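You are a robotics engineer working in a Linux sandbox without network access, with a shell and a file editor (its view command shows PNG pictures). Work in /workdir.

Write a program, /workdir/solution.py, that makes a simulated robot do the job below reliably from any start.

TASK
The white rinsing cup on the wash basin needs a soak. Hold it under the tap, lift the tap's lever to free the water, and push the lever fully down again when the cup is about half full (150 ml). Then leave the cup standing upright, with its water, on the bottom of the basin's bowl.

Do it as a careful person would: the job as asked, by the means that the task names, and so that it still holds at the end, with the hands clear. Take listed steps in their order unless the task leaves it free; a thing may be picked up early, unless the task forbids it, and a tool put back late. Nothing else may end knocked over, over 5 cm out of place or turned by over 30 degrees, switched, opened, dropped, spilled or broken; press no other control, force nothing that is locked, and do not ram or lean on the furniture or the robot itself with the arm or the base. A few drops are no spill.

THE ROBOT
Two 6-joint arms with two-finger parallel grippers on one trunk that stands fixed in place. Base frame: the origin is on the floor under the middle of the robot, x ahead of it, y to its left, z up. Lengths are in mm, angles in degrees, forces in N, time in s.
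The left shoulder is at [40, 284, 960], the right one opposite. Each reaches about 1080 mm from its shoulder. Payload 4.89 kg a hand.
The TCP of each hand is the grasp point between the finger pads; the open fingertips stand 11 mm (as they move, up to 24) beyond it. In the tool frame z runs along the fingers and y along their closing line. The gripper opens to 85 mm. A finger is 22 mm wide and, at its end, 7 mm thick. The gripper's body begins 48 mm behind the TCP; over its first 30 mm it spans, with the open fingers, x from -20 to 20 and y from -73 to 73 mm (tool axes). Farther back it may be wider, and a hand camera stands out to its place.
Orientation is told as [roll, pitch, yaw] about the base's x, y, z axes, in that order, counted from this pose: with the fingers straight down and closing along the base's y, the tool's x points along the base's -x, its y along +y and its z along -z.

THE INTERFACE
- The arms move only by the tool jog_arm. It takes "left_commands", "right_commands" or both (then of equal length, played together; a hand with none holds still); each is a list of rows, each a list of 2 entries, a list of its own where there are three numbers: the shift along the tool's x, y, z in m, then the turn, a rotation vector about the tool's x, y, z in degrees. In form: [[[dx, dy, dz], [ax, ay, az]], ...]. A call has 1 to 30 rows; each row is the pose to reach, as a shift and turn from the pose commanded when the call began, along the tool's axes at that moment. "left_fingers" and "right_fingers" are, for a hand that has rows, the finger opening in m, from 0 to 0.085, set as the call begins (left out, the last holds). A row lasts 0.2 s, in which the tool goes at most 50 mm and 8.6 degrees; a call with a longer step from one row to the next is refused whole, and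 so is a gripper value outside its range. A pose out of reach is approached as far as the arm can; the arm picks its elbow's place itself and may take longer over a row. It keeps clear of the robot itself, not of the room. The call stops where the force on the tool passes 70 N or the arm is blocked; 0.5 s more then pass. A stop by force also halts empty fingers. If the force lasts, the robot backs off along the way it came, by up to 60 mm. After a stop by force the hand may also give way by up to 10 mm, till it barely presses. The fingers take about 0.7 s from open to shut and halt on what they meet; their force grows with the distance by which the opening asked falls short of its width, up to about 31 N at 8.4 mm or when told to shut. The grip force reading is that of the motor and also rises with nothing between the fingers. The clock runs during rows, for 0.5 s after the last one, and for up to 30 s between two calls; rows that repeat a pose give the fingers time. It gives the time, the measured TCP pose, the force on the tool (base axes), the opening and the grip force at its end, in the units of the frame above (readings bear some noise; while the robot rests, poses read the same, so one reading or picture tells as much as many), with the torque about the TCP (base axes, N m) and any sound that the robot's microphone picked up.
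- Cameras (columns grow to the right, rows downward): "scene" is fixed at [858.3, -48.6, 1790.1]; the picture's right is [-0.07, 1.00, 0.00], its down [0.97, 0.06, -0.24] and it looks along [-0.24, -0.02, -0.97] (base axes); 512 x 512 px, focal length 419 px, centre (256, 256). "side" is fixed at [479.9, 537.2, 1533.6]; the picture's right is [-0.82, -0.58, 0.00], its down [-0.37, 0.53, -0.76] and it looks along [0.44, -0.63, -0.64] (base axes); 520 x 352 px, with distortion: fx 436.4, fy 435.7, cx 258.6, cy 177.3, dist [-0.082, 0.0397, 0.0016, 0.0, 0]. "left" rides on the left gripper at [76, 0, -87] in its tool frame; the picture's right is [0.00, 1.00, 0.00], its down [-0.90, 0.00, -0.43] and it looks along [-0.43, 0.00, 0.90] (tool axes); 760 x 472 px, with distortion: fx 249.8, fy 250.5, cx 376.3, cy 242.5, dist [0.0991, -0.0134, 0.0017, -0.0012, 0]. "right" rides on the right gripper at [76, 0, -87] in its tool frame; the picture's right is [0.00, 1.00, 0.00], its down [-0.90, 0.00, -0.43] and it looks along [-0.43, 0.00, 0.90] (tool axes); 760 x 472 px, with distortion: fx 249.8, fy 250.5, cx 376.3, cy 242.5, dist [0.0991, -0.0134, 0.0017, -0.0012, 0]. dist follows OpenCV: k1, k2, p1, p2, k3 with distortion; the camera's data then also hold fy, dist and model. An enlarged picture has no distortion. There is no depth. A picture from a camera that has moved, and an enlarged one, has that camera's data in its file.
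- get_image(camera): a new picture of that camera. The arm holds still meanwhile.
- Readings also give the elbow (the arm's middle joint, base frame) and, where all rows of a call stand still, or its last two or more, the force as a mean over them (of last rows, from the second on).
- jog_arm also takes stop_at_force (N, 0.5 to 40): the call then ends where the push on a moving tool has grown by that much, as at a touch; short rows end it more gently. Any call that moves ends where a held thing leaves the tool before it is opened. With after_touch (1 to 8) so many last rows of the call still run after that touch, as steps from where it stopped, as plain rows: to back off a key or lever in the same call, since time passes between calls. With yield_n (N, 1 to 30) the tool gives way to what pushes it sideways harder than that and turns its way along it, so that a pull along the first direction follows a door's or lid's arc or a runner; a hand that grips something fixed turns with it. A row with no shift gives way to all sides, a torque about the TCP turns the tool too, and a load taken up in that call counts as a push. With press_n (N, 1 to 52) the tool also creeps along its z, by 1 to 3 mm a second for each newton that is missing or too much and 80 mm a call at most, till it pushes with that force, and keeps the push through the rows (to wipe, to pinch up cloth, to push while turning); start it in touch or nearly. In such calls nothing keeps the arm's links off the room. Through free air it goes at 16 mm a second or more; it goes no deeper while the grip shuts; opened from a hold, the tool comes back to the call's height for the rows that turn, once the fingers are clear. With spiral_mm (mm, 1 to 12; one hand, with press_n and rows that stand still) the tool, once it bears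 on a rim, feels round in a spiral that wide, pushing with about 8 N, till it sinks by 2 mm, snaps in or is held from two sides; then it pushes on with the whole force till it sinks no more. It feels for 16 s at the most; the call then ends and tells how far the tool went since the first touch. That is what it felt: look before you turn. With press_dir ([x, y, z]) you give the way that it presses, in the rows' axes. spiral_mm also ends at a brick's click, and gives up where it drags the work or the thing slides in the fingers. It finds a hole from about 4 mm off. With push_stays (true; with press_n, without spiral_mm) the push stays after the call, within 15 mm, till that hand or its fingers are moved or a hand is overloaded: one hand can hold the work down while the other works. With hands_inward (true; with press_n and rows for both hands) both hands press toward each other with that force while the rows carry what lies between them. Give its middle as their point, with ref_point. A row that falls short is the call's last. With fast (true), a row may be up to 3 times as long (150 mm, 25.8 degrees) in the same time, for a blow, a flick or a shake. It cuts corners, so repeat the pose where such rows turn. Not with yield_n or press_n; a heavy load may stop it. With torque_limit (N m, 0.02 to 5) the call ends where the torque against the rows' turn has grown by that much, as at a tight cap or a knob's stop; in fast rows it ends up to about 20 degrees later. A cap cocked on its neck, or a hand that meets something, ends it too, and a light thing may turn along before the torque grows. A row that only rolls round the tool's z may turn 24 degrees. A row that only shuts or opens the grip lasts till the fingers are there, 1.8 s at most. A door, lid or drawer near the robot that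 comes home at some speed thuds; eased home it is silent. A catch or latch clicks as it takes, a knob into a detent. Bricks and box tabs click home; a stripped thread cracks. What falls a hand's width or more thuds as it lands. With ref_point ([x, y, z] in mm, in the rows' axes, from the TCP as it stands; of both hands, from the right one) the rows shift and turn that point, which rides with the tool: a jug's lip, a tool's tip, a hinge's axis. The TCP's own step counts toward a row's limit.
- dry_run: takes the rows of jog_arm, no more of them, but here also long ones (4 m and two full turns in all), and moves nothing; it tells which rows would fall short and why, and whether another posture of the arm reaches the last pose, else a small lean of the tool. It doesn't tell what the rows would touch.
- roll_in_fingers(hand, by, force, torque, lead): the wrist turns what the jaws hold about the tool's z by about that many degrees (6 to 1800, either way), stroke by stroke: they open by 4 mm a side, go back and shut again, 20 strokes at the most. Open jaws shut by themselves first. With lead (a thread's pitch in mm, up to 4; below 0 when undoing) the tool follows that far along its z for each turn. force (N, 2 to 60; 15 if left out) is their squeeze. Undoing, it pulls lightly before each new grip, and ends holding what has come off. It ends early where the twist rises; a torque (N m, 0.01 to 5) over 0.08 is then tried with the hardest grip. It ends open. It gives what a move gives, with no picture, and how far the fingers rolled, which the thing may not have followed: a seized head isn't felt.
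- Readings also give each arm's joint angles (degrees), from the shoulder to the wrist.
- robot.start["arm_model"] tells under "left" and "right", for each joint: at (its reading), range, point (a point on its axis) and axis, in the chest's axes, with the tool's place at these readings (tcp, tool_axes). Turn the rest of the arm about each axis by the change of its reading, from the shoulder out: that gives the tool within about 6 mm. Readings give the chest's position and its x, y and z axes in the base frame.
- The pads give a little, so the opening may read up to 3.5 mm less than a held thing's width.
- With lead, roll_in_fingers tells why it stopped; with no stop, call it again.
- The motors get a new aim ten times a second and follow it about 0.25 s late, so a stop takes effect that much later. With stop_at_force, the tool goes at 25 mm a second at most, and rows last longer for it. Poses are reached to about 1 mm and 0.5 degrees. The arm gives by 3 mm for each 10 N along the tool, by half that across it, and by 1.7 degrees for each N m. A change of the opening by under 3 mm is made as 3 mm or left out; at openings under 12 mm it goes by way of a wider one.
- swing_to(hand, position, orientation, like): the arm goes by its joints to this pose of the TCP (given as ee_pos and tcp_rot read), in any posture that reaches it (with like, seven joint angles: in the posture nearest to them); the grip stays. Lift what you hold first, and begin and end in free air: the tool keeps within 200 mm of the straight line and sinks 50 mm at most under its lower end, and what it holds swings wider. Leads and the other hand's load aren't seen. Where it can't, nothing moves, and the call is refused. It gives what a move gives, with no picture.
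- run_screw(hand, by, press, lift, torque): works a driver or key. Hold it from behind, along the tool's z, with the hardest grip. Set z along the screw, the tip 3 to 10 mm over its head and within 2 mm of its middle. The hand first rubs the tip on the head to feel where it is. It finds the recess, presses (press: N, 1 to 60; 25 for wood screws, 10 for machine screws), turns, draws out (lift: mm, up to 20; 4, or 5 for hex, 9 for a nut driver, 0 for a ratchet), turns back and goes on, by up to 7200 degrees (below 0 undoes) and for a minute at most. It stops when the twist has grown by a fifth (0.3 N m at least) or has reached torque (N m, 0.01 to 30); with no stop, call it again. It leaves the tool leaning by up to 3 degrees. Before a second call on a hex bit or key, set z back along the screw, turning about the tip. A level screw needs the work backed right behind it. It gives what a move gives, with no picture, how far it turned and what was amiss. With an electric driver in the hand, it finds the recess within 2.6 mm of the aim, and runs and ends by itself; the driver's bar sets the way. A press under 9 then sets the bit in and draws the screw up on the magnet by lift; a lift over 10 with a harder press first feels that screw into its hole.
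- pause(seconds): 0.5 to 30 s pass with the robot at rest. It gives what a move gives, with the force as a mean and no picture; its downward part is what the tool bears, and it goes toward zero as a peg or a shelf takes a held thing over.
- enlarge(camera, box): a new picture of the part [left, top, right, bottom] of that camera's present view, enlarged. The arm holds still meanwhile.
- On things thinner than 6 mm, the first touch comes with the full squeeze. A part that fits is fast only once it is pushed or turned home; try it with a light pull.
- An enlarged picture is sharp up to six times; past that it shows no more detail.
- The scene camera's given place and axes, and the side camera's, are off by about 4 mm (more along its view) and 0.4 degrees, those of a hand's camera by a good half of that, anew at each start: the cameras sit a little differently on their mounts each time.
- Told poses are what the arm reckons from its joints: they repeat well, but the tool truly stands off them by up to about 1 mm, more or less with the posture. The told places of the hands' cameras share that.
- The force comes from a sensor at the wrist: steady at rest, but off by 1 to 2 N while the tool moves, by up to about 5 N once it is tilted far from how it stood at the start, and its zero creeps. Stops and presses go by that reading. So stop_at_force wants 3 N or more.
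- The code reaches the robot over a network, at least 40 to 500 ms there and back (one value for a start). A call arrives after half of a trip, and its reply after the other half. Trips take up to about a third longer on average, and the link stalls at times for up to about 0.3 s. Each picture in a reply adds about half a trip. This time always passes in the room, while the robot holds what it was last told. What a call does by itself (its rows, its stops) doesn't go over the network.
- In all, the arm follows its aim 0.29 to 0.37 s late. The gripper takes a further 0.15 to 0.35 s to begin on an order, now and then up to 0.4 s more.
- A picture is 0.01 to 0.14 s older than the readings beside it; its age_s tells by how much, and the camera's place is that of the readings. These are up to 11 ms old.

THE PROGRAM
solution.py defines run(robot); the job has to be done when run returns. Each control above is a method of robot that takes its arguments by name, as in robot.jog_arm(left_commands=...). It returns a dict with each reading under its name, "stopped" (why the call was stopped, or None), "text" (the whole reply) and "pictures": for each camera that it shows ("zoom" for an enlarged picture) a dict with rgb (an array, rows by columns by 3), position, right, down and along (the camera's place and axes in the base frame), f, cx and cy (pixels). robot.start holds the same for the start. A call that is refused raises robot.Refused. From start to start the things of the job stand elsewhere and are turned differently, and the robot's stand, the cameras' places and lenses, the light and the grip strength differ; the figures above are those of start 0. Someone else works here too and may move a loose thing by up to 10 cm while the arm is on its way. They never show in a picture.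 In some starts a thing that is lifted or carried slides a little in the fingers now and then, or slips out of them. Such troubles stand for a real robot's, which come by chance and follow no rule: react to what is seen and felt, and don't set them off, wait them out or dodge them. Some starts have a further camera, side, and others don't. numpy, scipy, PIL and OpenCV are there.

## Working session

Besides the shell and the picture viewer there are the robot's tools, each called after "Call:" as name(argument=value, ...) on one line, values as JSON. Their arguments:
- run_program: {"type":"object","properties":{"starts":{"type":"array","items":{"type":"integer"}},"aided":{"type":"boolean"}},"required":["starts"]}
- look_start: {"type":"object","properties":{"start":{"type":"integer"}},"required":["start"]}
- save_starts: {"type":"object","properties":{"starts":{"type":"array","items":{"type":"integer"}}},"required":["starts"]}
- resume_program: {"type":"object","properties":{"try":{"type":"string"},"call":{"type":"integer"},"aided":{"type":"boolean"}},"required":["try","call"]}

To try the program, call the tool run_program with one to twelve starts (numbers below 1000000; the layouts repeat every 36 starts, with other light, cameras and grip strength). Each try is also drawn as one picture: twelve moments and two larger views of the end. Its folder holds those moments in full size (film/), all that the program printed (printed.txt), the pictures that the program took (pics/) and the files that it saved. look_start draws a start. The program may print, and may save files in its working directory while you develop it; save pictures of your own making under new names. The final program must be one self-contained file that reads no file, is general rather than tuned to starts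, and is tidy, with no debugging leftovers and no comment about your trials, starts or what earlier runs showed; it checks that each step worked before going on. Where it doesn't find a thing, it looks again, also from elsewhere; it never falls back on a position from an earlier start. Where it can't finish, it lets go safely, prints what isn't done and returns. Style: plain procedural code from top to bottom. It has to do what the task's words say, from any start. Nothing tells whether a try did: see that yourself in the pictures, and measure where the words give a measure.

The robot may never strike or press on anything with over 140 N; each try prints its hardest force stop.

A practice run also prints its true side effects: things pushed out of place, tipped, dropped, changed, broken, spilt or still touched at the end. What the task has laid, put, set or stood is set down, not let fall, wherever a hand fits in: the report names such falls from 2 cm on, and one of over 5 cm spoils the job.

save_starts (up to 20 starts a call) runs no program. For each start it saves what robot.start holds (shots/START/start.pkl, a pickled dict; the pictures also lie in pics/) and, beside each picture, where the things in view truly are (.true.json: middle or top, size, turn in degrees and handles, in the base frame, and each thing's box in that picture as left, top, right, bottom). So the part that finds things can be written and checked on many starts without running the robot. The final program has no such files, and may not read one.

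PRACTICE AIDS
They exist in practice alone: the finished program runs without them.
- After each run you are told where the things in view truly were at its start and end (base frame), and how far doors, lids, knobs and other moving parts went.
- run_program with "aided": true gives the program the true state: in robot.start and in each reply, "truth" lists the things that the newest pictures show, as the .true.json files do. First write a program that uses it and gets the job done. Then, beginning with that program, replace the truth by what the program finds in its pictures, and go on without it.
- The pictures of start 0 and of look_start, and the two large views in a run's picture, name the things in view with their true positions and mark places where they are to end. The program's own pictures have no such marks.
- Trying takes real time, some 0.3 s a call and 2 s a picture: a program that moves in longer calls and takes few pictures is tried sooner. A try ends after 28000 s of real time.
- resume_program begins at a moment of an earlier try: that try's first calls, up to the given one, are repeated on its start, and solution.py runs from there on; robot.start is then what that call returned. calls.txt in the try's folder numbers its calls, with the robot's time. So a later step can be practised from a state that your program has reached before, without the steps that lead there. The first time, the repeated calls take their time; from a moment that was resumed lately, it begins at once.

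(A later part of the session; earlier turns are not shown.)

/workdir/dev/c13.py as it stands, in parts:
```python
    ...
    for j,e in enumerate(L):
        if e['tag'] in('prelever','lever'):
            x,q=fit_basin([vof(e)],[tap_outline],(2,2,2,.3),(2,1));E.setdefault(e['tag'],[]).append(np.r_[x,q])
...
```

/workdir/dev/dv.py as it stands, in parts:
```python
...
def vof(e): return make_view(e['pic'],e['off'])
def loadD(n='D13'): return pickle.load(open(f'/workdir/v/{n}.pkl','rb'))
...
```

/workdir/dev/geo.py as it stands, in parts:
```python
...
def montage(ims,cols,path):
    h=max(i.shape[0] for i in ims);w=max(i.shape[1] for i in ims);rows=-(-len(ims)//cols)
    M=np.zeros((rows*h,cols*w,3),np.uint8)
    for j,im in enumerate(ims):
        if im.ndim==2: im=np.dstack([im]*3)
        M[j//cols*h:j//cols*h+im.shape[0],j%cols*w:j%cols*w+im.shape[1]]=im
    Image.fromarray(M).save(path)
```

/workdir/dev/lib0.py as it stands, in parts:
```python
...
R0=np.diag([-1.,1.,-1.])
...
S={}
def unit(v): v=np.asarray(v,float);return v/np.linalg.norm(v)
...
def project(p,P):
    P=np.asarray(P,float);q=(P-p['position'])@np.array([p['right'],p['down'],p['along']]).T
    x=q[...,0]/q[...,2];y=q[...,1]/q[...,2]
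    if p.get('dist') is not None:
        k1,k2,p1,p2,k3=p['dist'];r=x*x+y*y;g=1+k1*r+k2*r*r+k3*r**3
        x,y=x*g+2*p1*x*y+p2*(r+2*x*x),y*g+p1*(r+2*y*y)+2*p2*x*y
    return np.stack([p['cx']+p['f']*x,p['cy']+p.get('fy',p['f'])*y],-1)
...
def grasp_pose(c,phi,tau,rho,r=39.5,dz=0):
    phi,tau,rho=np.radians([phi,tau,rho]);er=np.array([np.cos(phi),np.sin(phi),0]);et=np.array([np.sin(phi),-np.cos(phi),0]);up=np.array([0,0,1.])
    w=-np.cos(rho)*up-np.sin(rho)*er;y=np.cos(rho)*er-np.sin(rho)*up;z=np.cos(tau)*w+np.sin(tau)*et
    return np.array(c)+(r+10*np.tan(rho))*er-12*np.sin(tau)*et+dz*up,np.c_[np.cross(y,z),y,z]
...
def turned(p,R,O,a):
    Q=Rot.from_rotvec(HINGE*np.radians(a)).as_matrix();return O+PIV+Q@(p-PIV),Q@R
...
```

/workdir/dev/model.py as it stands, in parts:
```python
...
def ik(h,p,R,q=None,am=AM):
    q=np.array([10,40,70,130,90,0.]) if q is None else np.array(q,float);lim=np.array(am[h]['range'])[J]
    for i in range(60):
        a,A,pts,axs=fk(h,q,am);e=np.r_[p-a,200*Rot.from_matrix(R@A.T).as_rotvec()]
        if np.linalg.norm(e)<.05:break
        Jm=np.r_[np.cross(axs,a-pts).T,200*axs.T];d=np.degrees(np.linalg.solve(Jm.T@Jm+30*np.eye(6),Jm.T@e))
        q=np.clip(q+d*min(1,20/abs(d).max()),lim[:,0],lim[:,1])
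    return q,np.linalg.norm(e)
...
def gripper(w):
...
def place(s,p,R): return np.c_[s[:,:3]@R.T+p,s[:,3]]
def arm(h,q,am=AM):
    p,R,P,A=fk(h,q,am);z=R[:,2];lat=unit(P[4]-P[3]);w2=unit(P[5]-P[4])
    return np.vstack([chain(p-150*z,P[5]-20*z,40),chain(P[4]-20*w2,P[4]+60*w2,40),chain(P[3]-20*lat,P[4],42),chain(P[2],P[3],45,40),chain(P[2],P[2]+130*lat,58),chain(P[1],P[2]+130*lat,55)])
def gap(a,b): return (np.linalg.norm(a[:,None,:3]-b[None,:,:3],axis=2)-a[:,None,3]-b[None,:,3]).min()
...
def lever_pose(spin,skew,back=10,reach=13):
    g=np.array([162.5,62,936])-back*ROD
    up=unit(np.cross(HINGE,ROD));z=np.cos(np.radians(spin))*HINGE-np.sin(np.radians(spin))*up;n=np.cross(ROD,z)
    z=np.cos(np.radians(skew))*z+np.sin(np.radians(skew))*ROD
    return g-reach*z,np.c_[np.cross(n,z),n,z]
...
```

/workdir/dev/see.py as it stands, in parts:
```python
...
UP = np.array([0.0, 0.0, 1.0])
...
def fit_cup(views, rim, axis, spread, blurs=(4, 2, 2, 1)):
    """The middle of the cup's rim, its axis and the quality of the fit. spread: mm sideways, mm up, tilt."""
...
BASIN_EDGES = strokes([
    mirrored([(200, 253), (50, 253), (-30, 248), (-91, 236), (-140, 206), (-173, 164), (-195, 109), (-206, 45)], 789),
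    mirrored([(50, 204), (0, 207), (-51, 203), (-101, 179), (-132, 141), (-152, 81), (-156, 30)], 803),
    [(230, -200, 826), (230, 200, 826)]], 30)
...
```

```bash
cd /workdir/dev
cat > c14.py <<'EOF'
from dv import *
from lib0 import R0
import lib0
D=loadD()
def held(e,more=()):
    r=e['r'];R=Rotation.from_euler('xyz',r['left_tcp_rot'],degrees=True).as_matrix()@R0;p=np.array(r['left_ee_pos'])-e['O']
    p0,Q=lib0.grasp_pose([0,0,0],90,30,17,r=37,dz=-5);return fit_cup([vof(e)]+[vof(m) for m in more],p+R@(Q.T@-p0),UP,(1.5,4,.08))
def unwrap(v,rim,ax,az=np.arange(-80,80,1.),dep=np.arange(0,96,.5)):
    f=unit((rim-v['eye'])*[1,1,0]);s=np.cross(UP,f);a=np.radians(az)[None,:,None];d=dep[:,None,None]
    P=rim-d*ax/ax[2]+(37.5-d*.066)*(np.cos(a)*f+np.sin(a)*s);u,w=project(v,P)
    return cv2.remap(v['rgb'],u,w,cv2.INTER_LINEAR)
if __name__=='__main__':
    C={};ims=[]
    for s in D:C[s]=held(D[s][9],[D[s][10]])
    pickle.dump(C,open('../v/C13.pkl','wb'))
    for s in(0,2,5,7,10,34):
        L=D[s];F=[e for e in L if e['tag']=='fill'];F=[F[i] for i in np.linspace(0,len(F)-1,6).round().astype(int)]+[e for e in L if e['tag'] in('shut','postlever')]
        for e in F:
            im=unwrap(vof(e),*C[s][:2]);im=np.clip(im*(110/np.median(im[40:120,50:110])),0,255).astype(np.uint8);im[::20,:6]=(255,0,0);ims.append(im)
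    montage(ims,9,'../v/a.png')
EOF
python c14.py
```

```text
(no output)
```

View /workdir/v/a.png

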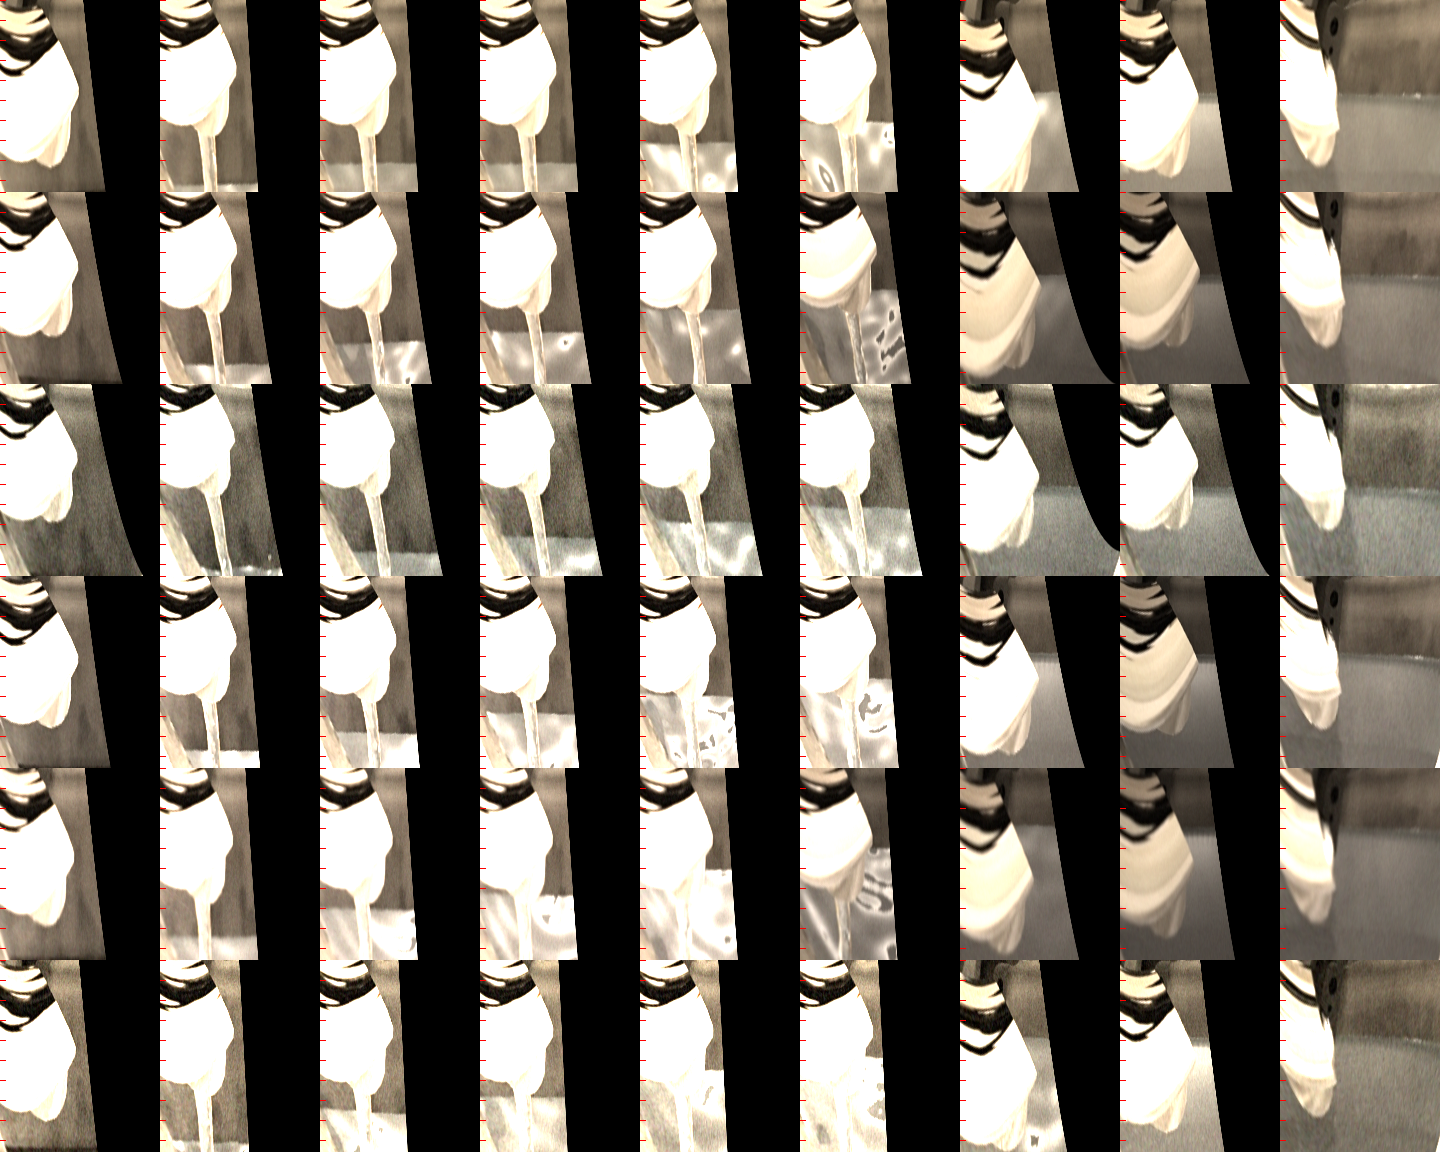

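```bash
cd /workdir/dev
cat > c15.py <<'EOF'
from dv import *
import re,warnings;warnings.simplefilter('ignore')
D=loadD();C=pickle.load(open('../v/C13.pkl','rb'))
DEPTHS=np.arange(10,97,.5)
def sight_gap(eye,P,a,b):
    pts=np.linspace(a,b,8);d=unit(P-eye);q=pts-eye
    return np.sqrt(np.maximum((q*q).sum(1)-(d@q.T)**2,0)).min(-1)
def profile(v,rim,ax):
    f=unit((rim-v['eye'])*[1,1,0]);s=np.cross(UP,f);a=np.radians(np.arange(-20,70,1.5))[None,:,None];d=DEPTHS[:,None,None]
    P=rim-d*ax/ax[2]+(37.5-d*.066)*(np.cos(a)*f+np.sin(a)*s);u,w=project(v,P);H,W=v['rgb'].shape[:2]
    mouth=P+(v['eye']-P)*(((rim-P)@ax)/((v['eye']-P)@ax))[...,None]
    ok=(u>1)&(u<W-2)&(w>1)&(w<H-2)&(np.linalg.norm(mouth-rim,axis=2)<37)&(sight_gap(v['eye'],P,(120,4,878),(89,3.7,890))>13.5)&(sight_gap(v['eye'],P,(91,3.7,872),(91,3.7,885))>10)
    ok&=sight_gap(v['eye'],P,(91,3.7,870),(91,3.7,800))>5
    L=np.log(cv2.remap(cv2.GaussianBlur(v['rgb'].astype(np.float32),(0,0),.8),u,w,cv2.INTER_LINEAR)+3);L[~ok]=np.nan
    k=4;S=sum(L[k+i+1:len(L)-k+i+1] if i<k-1 else L[2*k:] for i in range(1,k))-sum(L[k-i-1:len(L)-k-i-1] for i in range(1,k));S/=k-1
    n=np.isfinite(S[...,0]).sum(1);lum=np.nanmedian(S.mean(2),1);blue=np.nanmean(S[...,2]-S[...,0],1)
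    return DEPTHS[k:-k],lum,blue,n
if __name__=='__main__':
  ims=[]
  for s in D:
    L=D[s];F=[e for e in L if e['tag']=='fill'];F=[F[i] for i in np.linspace(0,len(F)-1,5).round().astype(int)]+[e for e in L if e['tag'] in('shut','postlever','prelever')]
    for e in F:
        d,lum,blue,n=profile(vof(e),*C[s][:2]);im=np.full((100,160,3),255,np.uint8);im[70]=200;im[:,0]=0;im[58]=230
        for y,c in((lum*120,(0,0,0)),(blue*240,(0,0,255)),(n*1.,(0,170,0))):
            y=np.nan_to_num(y);cv2.polylines(im,[np.c_[np.arange(len(d))*160/len(d),np.clip(70-y,1,98)].astype(np.int32)],False,c)
        cv2.putText(im,'%d %s'%(s,e['tag']),(3,95),0,.35,(200,0,0));ims.append(im)
  montage(ims,9,'../v/a.png')
EOF
python c15.py
```

```text
(no output)
```

View /workdir/v/a.png

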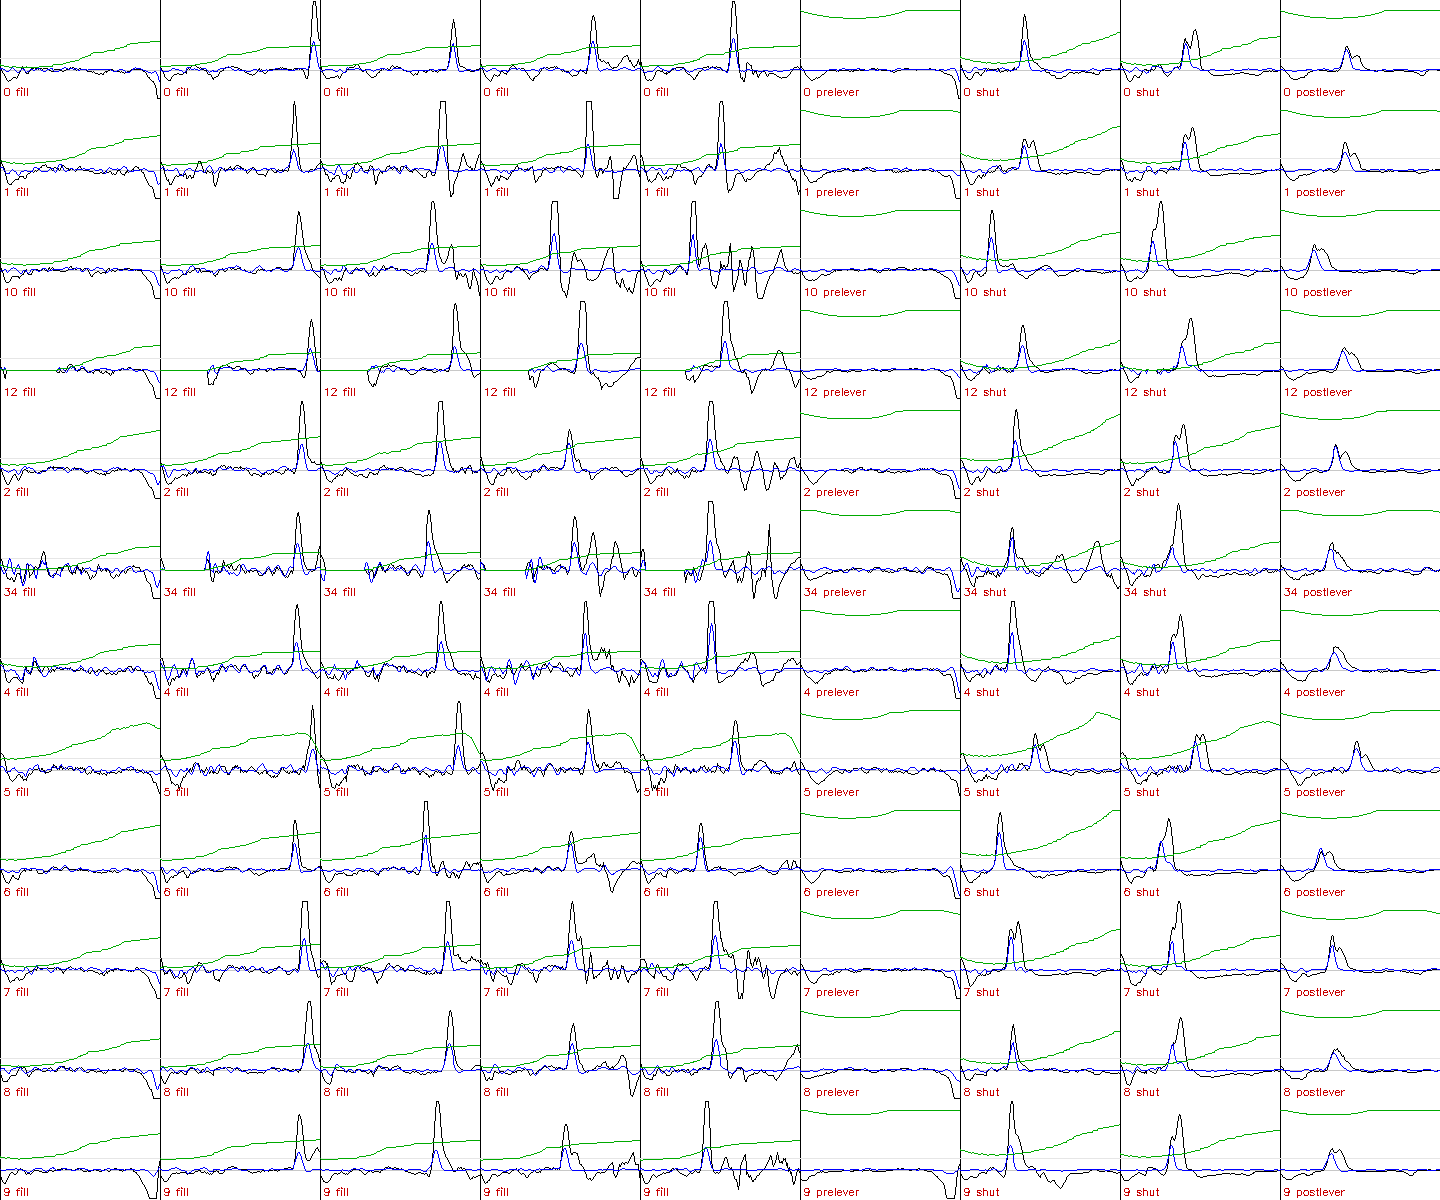

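```bash
cd /workdir/dev && cat > c16.py <<'EOF'
from c15 import *
import model as M,lib0
pic=D[0][13]['pic'];v0=vof(D[0][13])
def window(lp,lR,rim,ax=UP):
    v=dict(v0,eye=lp+lR@LENS,axes=lR@LENS_AXES);d,l,b,n=profile(v,np.array(rim,float),unit(ax));return n[np.searchsorted(d,[36,48,70])]
for spin,skew,back in[(54,2,10),(54,-6,10),(54,10,10),(54,18,10),(58,2,10),(50,2,10),(58,10,10),(54,2,14)]:
    lp,lR=lib0.lever_pose(spin,skew,back);p,R=lib0.turned(lp,lR,0,5.5);out=[]
    for rim in[(66,5,858),(70,5,858),(68,-5,858),(68,12,858),(68,5,850),(68,5,863)]:out.append(str(window(p,R,rim)))
    g=M.place(M.gripper(30),lp,lR);q,e=M.ik('right',lp+[805,3,0],lR,[0,40,70,130,90,-80]);O=np.array([805,-147,0.]);qq,_=M.ik('right',lp+O,lR,[0,40,70,130,90,-80]);A=M.arm('right',qq);A[:,:3]-=O
    pl,Rl=lib0.grasp_pose([68,5,858],68,30,17,r=37,dz=-5);ql,_=M.ik('left',pl+O,Rl);B=M.arm('left',ql);B[:,:3]-=O
    print(spin,skew,back,' '.join(out),'tap %.0f bottle %.0f elbow %.0f arms %.0f'%(M.gap(g,M.TAP),M.gap(g,M.BOTTLE),q[2],M.gap(np.vstack([g,A]),np.vstack([M.place(M.gripper(9),pl,Rl),B]))))
print()
def level(e,s):
    d,l,b,n=profile(vof(e),*C[s][:2]);z=np.nan_to_num(b)*np.sqrt(np.minimum(n,16));k=z.argmax();return d[k] if z[k]>.15 else np.nan
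rows=[]
for s in D:
    txt=open(f'../runs/013_start{s}/printed.txt').read();W=[(float(a),float(b)) for a,b in re.findall(r'pause t ([\d.]+) L \[[^,]*,[^,]*, ([^\]]*)\]',txt)]
    L=D[s];F=[e for e in L if e['tag']=='fill'][1:];t=np.array([e['r']['time'] for e in F]);d=np.array([level(e,s) for e in F]);ok=np.isfinite(d)
    fin=[level(e,s) for e in L if e['tag'] in('shut','postlever')];lev=th(F[-1]['r'],'basin tap lever')['now']
    c=np.polyfit(t[ok]-t[0],d[ok],2) if ok.sum()>3 else [0,0,0]
    print(s,'lever',lev,'d',d,'final',fin,'dW %.1f %.1f'%(W[0][1]-W[-1][1],W[0][1]-W[-2][1]));rows.append((fin[-1],W[0][1]-W[-1][1],W[0][1]-W[-2][1]))
r=np.array(rows);print(r.mean(0),r.std(0))
EOF
python c16.py
```

```text
54 2 10 [ 5 11 20] [ 6 14 24] [ 8  9 11] [ 4  9 18] [ 8 15 23] [ 4  8 19] tap 26 bottle 44 elbow 30 arms 39
54 -6 10 [ 7  9 22] [ 7 11 25] [ 9 13 18] [ 7  9 21] [ 9 13 27] [ 7  9 20] tap 25 bottle 58 elbow 27 arms 31
54 10 10 [ 8  9 13] [ 8 10 17] [4 4 3] [ 6  8 18] [ 8 14 15] [ 6  8 15] tap 27 bottle 32 elbow 31 arms 42
54 18 10 [2 7 4] [3 9 7] [0 0 0] [3 7 9] [6 8 5] [2 6 4] tap 27 bottle 23 elbow 31 arms 46
58 2 10 [13 20 32] [14 23 35] [17 19 23] [13 19 32] [17 24 37] [11 18 30] tap 26 bottle 43 elbow 23 arms 43
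50 2 10 [0 5 9] [ 0  6 13] [0 0 0] [0 1 9] [ 2  6 11] [ 0  2 10] tap 26 bottle 46 elbow 36 arms 32
58 10 10 [15 16 24] [15 17 27] [12 13 14] [13 17 29] [16 22 27] [12 16 26] tap 27 bottle 32 elbow 24 arms 48
54 2 14 [ 9 16 23] [10 16 27] [10 12 14] [ 7 14 23] [14 18 26] [ 7 14 25] tap 22 bottle 40 elbow 31 arms 40

0 lever 6.0 d [91.5 81.  70.5 60.5] final [np.float64(46.0), np.float64(46.0), np.float64(46.5)] dW 1.5 1.3
1 lever 5.6 d [89.  81.5 75.  68.5 61.  54. ] final [np.float64(45.5), np.float64(46.0), np.float64(46.0)] dW 1.9 1.8
10 lever 4.7 d [91.  84.  76.5 70.5 63.5 56.5 50.5 44.5 39.5] final [np.float64(28.5), np.float64(29.0), np.float64(29.5)] dW 1.9 2.4
12 lever 5.9 d [90.  82.  73.5 64.5 56.5] final [np.float64(44.5), np.float64(44.0), np.float64(45.0)] dW 1.9 1.5
2 lever 4.8 d [ nan 85.5 80.5 74.5 69.5 64.  58.5 53.5 48. ] final [np.float64(41.0), np.float64(41.0), np.float64(41.0)] dW 1.5 1.7
34 lever 5.9 d [91.  83.5 76.5 68.5 61.  55.  48.5] final [np.float64(39.0), np.float64(39.0), np.float64(38.0)] dW 2.7 2.1
4 lever 5.6 d [91.  83.  75.  66.5 58.5 49. ] final [np.float64(39.0), np.float64(39.5), np.float64(40.5)] dW 2.6 2.4
5 lever 5.6 d [91.  84.  76.  68.5 61. ] final [np.float64(51.0), np.float64(51.0), np.float64(51.5)] dW 1.1 1.2
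6 lever 4.6 d [90.  82.  74.5 66.5 59.  52.  43.5] final [np.float64(32.5), np.float64(33.5), np.float64(33.0)] dW 1.9 1.5
7 lever 5.2 d [87.  78.  68.5 59.5 51. ] final [np.float64(38.5), np.float64(39.0), np.float64(39.0)] dW 2.1 2.2
8 lever 5.3 d [88.5 79.  70.  60.  51.5] final [np.float64(39.5), np.float64(39.0), np.float64(40.0)] dW 1.8 2.0
9 lever 4.9 d [ nan 84.5 78.  72.5 67.  61.5 56.  51.  46. ] final [np.float64(38.0), np.float64(39.0), np.float64(38.5)] dW 1.3 1.8
[40.71  1.85  1.82] [5.75 0.45 0.39]
```

```bash
cd /workdir && ls -la . dev
```

```text
.:
total 48
drwxr-xr-x  8 agent agent 4096 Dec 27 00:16 .
drwxr-xr-x 22 root  root  4096 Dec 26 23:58 ..
drwxr-xr-x  2 agent agent 4096 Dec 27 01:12 dev
drwxr-xr-x  2 agent agent 4096 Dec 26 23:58 pics
drwxr-xr-x 23 agent agent 4096 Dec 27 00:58 runs
drwxr-xr-x 42 agent agent 4096 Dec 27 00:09 shots
-rw-r--r--  1 agent agent 9432 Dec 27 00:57 solution.py
drwxr-xr-x  3 agent agent 4096 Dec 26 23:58 start0
drwxr-xr-x  2 agent agent 4096 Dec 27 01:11 v

dev:
total 168
drwxr-xr-x 2 agent agent  4096 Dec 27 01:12 .
drwxr-xr-x 8 agent agent  4096 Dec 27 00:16 ..
-rw-r--r-- 1 agent agent   980 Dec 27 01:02 c1.py
-rw-r--r-- 1 agent agent   890 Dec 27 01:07 c10.py
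-rw-r--r-- 1 agent agent   912 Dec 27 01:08 c11.py
-rw-r--r-- 1 agent agent   575 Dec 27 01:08 c12.py
-rw-r--r-- 1 agent agent  1727 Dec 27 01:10 c13.py
-rw-r--r-- 1 agent agent  1163 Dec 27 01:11 c14.py
-rw-r--r-- 1 agent agent  1903 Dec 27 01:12 c15.py
-rw-r--r-- 1 agent agent  1893 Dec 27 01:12 c16.py
-rw-r--r-- 1 agent agent  2547 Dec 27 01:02 c2.py
-rw-r--r-- 1 agent agent  1081 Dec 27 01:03 c3.py
-rw-r--r-- 1 agent agent  2796 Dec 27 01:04 c4.py
-rw-r--r-- 1 agent agent  1396 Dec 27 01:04 c5.py
-rw-r--r-- 1 agent agent   769 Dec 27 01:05 c6.py
-rw-r--r-- 1 agent agent  1266 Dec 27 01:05 c7.py
-rw-r--r-- 1 agent agent  1171 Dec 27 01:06 c8.py
-rw-r--r-- 1 agent agent   882 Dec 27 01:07 c9.py
-rw-r--r-- 1 agent agent  4041 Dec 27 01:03 cal.pkl
-rw-r--r-- 1 agent agent  3531 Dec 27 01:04 dv.py
-rw-r--r-- 1 agent agent   855 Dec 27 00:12 e1.py
-rw-r--r-- 1 agent agent   935 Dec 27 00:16 e2.py
-rw-r--r-- 1 agent agent  2160 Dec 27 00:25 e3.py
-rw-r--r-- 1 agent agent  1481 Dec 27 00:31 e4.py
-rw-r--r-- 1 agent agent  3202 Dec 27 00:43 e5.py
-rw-r--r-- 1 agent agent  1605 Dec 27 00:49 e6.py
-rw-r--r-- 1 agent agent  3733 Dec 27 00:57 e7.py
-rw-r--r-- 1 agent agent  3228 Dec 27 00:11 geo.py
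-rw-r--r-- 1 agent agent  4303 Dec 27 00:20 lib0.py
-rw-r--r-- 1 agent agent  1396 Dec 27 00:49 lib1.py
-rw-r--r-- 1 agent agent  4905 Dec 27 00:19 model.py
-rw-r--r-- 1 agent agent   603 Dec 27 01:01 s1.py
-rw-r--r-- 1 agent agent 10161 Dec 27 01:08 see.py
-rw-r--r-- 1 agent agent   254 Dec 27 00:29 show.py
-rw-r--r-- 1 agent agent  1442 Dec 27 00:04 summ.py
-rw-r--r-- 1 agent agent  1090 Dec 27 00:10 summ2.py
-rw-r--r-- 1 agent agent  1698 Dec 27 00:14 t1.py
-rw-r--r-- 1 agent agent  1619 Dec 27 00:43 t2.py
```

```bash
cd /workdir && cat dev/see.py
```

```text
import cv2
import numpy as np
from scipy.spatial.transform import Rotation

UP = np.array([0.0, 0.0, 1.0])
RNG = np.random.default_rng(0)


def unit(v):
    v = np.asarray(v, float)
    return v / np.linalg.norm(v, axis=-1, keepdims=True)


def edge_field(rgb):
    """Thin edges as doubled-angle normals whose length saturates with the contrast."""
    smooth = cv2.GaussianBlur(rgb.astype(np.float32), (0, 0), 1.1)
    layers = np.dstack([smooth.mean(2), (smooth[..., 0] - smooth[..., 2]) / 2])
    dx, dy = cv2.Sobel(layers, -1, 1, 0), cv2.Sobel(layers, -1, 0, 1)
    cos2, sin2 = (dx * dx - dy * dy).sum(2), (2 * dx * dy).sum(2)
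    power, angle = np.hypot(cos2, sin2), np.arctan2(sin2, cos2) / 2
    rows, cols = np.indices(power.shape, np.float32)
    ridge = np.ones(power.shape, bool)
    for side in (-1, 1):
        ridge &= power >= cv2.remap(power, cols + side * np.cos(angle), rows + side * np.sin(angle), cv2.INTER_LINEAR)
    gain = ridge / (power + 10 * np.median(power) + 1e-6)
    return np.dstack([cos2 * gain, sin2 * gain]).astype(np.float32)


def project(view, points):
    """Pixel columns and rows of points; what lies behind or far beside the camera lands off the picture."""
    x, y, z = np.moveaxis(((points - view["eye"]) @ view["axes"]).astype(np.float32), -1, 0)
    z = np.maximum(z, 1)
    x, y = x / z, y / z
    k1, k2, p1, p2, _ = view["dist"]
    r = np.minimum(x * x + y * y, 3)
    swell = 1 + r * (k1 + r * k2)
    x, y = x * swell + 2 * p1 * x * y + p2 * (r + 2 * x * x), y * swell + p1 * (r + 2 * y * y) + 2 * p2 * x * y
    return np.where(r < 3, view["cx"] + view["f"] * x, -99), view["cy"] + view["fy"] * y


def support(view, outline, blur):
    """For each point of each outline, from about 0 to 1: how well an edge of its direction runs through it."""
    if blur not in view["fields"]:
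        view["fields"][blur] = cv2.GaussianBlur(view["edges"], (0, 0), blur) * (2.5 * blur)
    points, tangents = outline
    u, v = project(view, points)
    u2, v2 = project(view, points + tangents)
    du, dv = u2 - u, v2 - v
    field = cv2.remap(view["fields"][blur], u, v, cv2.INTER_LINEAR)
    return (field[..., 0] * (dv * dv - du * du) - field[..., 1] * 2 * du * dv) / (du * du + dv * dv + 1e-9)


def climb(score, guess, spread, blurs, count=160):
    """Cross-entropy search for the parameters that score best, on ever sharper edges."""
    mean, root = np.array(guess, float), np.diag(np.array(spread, float))
    for blur in blurs:
        for _ in range(4):
            tries = mean + RNG.normal(size=(count, len(mean))) @ root.T
            best = tries[np.argsort(score(tries, blur))[-count // 8:]]
            steps = best - mean
            root = np.linalg.cholesky(0.75 * steps.T @ steps / len(best) + 0.25 * root @ root.T)
            mean = best.mean(0)
    return mean, score(mean[None], blurs[-1])[0]


def strokes(lines, spacing):
    """Points and tangents along polylines."""
    points, tangents = [], []
    for line in lines:
        line = np.array(line, float)
        for a, b in zip(line, line[1:]):
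            count = max(1, round(np.linalg.norm(b - a) / spacing))
            points += [a + (b - a) * (i + 0.5) / count for i in range(count)]
            tangents += [unit(b - a)] * count
    return np.array(points), np.array(tangents)


def turned_outline(eye, foot, axis, rings=(), walls=()):
    """Outline of a round thing seen from eye, for many poses (rows of foot and axis) at once.

    rings: (height, radius, first and last angle from the side facing the eye, points);
    walls: (lower height, its radius, upper height, its radius, points on each side).
    """
    foot, axis = (a[:, None] for a in np.broadcast_arrays(np.atleast_2d(foot), unit(np.atleast_2d(axis))))
    rise = ((eye - foot) * axis).sum(-1, keepdims=True)
    out = eye - foot - rise * axis
    reach, front = np.linalg.norm(out, axis=-1, keepdims=True), unit(out)
    side = np.cross(axis, front)
    points, tangents = [], []
    for height, radius, first, last, count in rings:
        angle = np.radians(first + (last - first) * (np.arange(count) + 0.5) / count)[:, None]
        points.append(foot + height * axis + radius * (np.cos(angle) * front + np.sin(angle) * side))
        tangents.append(np.cos(angle) * side - np.sin(angle) * front)
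    for low, low_radius, high, high_radius, count in walls:
        flare = (high_radius - low_radius) / (high - low)
        cos = np.clip((low_radius + flare * (rise - low)) / reach, -1, 1)
        along = ((high - low) * (np.arange(count) + 0.5) / count)[:, None]
        for sign in (-1, 1):
            radial = cos * front + sign * np.sqrt(1 - cos * cos) * side
            points.append(foot + (low + along) * axis + (low_radius + flare * along) * radial)
            tangents.append(np.broadcast_to(axis + flare * radial, points[-1].shape))
    return np.concatenate(points, 1), np.concatenate(tangents, 1)


def make_view(picture, offset=(0, 0, 0)):
    axes = np.array([picture["right"], picture["down"], picture["along"]], float).T
    view = {key: float(picture[key]) for key in ("f", "cx", "cy")}
    view.update(fy=float(picture.get("fy", picture["f"])), dist=[float(k) for k in picture.get("dist", [0] * 5)],
                eye=picture["position"] + axes @ offset, axes=axes, rgb=picture["rgb"],
                edges=edge_field(picture["rgb"]), fields={})
    return view


# A hand camera's place and its axes (right, down, along) in the tool frame, and edges of the open gripper.
LENS = np.array([75.8, 0.0, -86.6])
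LENS_AXES = np.array([[0.0, -0.9026, -0.4305], [1.0, 0.0, 0.0], [0.0, -0.4305, 0.9026]])
GRIPPER_EDGES = strokes([np.array(line) * (1, side, 1) for side in (-1, 1) for line in (
    [(8, 42.6, 11.6), (-8.5, 42.6, 11.4)], [(-10.6, 42.6, 8), (-10.7, 42.6, -25)],
    [(11.2, 49.2, 6), (11.2, 49.2, 0)], [(12, 14, -48.9), (12, 7.7, -48.9), (11.8, 0, -50.8)])], 0.8)


def mount_error(picture):
    """How far a hand camera sits off its told place, in its own axes, from where it sees the open gripper."""
    view = dict(make_view(picture), eye=LENS, axes=LENS_AXES)
    points, tangents = GRIPPER_EDGES

    def score(tries, blur):
        return support(view, (points - (tries @ LENS_AXES.T)[:, None], tangents), blur).mean(1)

    error, quality = climb(score, [0, 0, 0], [2, 2, 3.5], (4, 2, 1))
    return error if quality > 0.4 else np.zeros(3)


def cup_outline(eye, rim, axis):
    rings = [(0, 41.5, -80, 80, 22), (-1, 43.7, 80, 280, 26), (-9.5, 43.8, -80, 80, 14), (-93.8, 33.7, -80, 80, 16)]
    return turned_outline(eye, rim, axis, rings, [(-90, 34.1, -18, 38.8, 12)])


def fit_cup(views, rim, axis, spread, blurs=(4, 2, 2, 1)):
    """The middle of the cup's rim, its axis and the quality of the fit. spread: mm sideways, mm up, tilt."""
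    across = np.linalg.svd([axis])[2][1:]
    spread = np.array(spread)[[0, 0, 1, 2, 2]]

    def score(tries, blur):
        rims, axes = rim + tries[:, :3], axis + tries[:, 3:] @ across
        fit = np.mean([support(view, cup_outline(view["eye"], rims, axes), blur).mean(1) for view in views], 0)
        return fit - 0.004 * ((tries / spread) ** 2).sum(1)

    best, quality = climb(score, np.zeros(5), spread, blurs)
    return rim + best[:3], unit(axis + best[3:] @ across), quality


def mirrored(half, height):
    return [(x, y, height) for x, y in half] + [(x, -y, height) for x, y in half[::-1]]


# The basin in its own frame: origin on the floor under the drain, x toward the wall, y to the left.
BASIN_EDGES = strokes([
    mirrored([(200, 253), (50, 253), (-30, 248), (-91, 236), (-140, 206), (-173, 164), (-195, 109), (-206, 45)], 789),
    mirrored([(50, 204), (0, 207), (-51, 203), (-101, 179), (-132, 141), (-152, 81), (-156, 30)], 803),
    [(230, -200, 826), (230, 200, 826)]], 30)
DRAIN = np.array([0.2, -0.5, 672.3])
LEVER_TIP = np.array([163.3, 61.8, 935.7])
LEVER_KNEE = np.array([172.6, 33.0, 927.6])


def joined(outlines):
    return tuple(np.vstack([outline[i].reshape(-1, 3) for outline in outlines]) for i in (0, 1))


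def drain_outline(eye):
    around = np.radians(np.arange(30, 360, 60))
    holes = DRAIN + 12 * np.c_[np.cos(around), np.sin(around), np.zeros(6)]
    return joined([turned_outline(eye, DRAIN, UP, [(0, 25.9, -180, 180, 30)]),
                   turned_outline(eye, holes, UP, [(0, 2.9, -180, 180, 6)])])


def tap_outline(eye):
    body = [(822, 26.2, -90, 90, 14), (882.4, 21.8, -80, 80, 12), (896.4, 21.8, -80, 80, 12), (910.3, 21.6, -180, 180, 18)]
    return joined([turned_outline(eye, (183.7, 3.5, 0), UP, body, [(832, 22.3, 905, 22, 10)]),
                   turned_outline(eye, LEVER_KNEE, LEVER_TIP - LEVER_KNEE, [(31.3, 5.5, -180, 180, 8)], [(0, 5.5, 31, 5.5, 10)]),
                   turned_outline(eye, (155, 5.1, 863.8), (-69.3, -1.4, 27.6), [(74.6, 10.9, -180, 180, 12)], [(0, 12.2, 65, 10.9, 10)]),
                   turned_outline(eye, (91, 3.7, 870), UP, [(0, 8.2, -100, 100, 6)]),
                   turned_outline(eye, (112.4, -0.4, 772), (-1, 0, 0.4), [(0, 7.5, -180, 180, 12)])])


def placed(outline, stands):
    """An outline moved to many stands (rows of x, y, z, yaw in degrees)."""
    turns = Rotation.from_rotvec(stands[:, 3:] * UP, degrees=True).as_matrix().transpose(0, 2, 1)
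    return outline[0] @ turns + stands[:, None, :3], outline[1] @ turns


def search_basin(views):
    """The stand of the basin that best explains the views, and the number of outline points that agree."""
    def score(stands, blur):
        outlines = placed(BASIN_EDGES, stands)
        return sum(support(view, outlines, blur).sum(1) for view in views)

    x, y, turn = np.mgrid[-100:1150:25, -1000:1001:25, -48:49:8].reshape(3, -1)
    stands = np.c_[x, y, 0 * x, turn + np.degrees(np.arctan2(y, x))][abs(np.hypot(x, y) - 800) < 300]
    scores = np.concatenate([score(part, 7) for part in np.array_split(stands, 20)])
    found = []
    for _ in range(8):
        guess = stands[np.argmax(scores)]
        scores[np.linalg.norm((stands - guess) * (1, 1, 1, 4), axis=1) < 70] = -np.inf
        found.append(climb(score, guess, (15, 15, 3, 4), (5, 3, 2), 80))
    return sorted(found, key=lambda fit: -fit[1])
```

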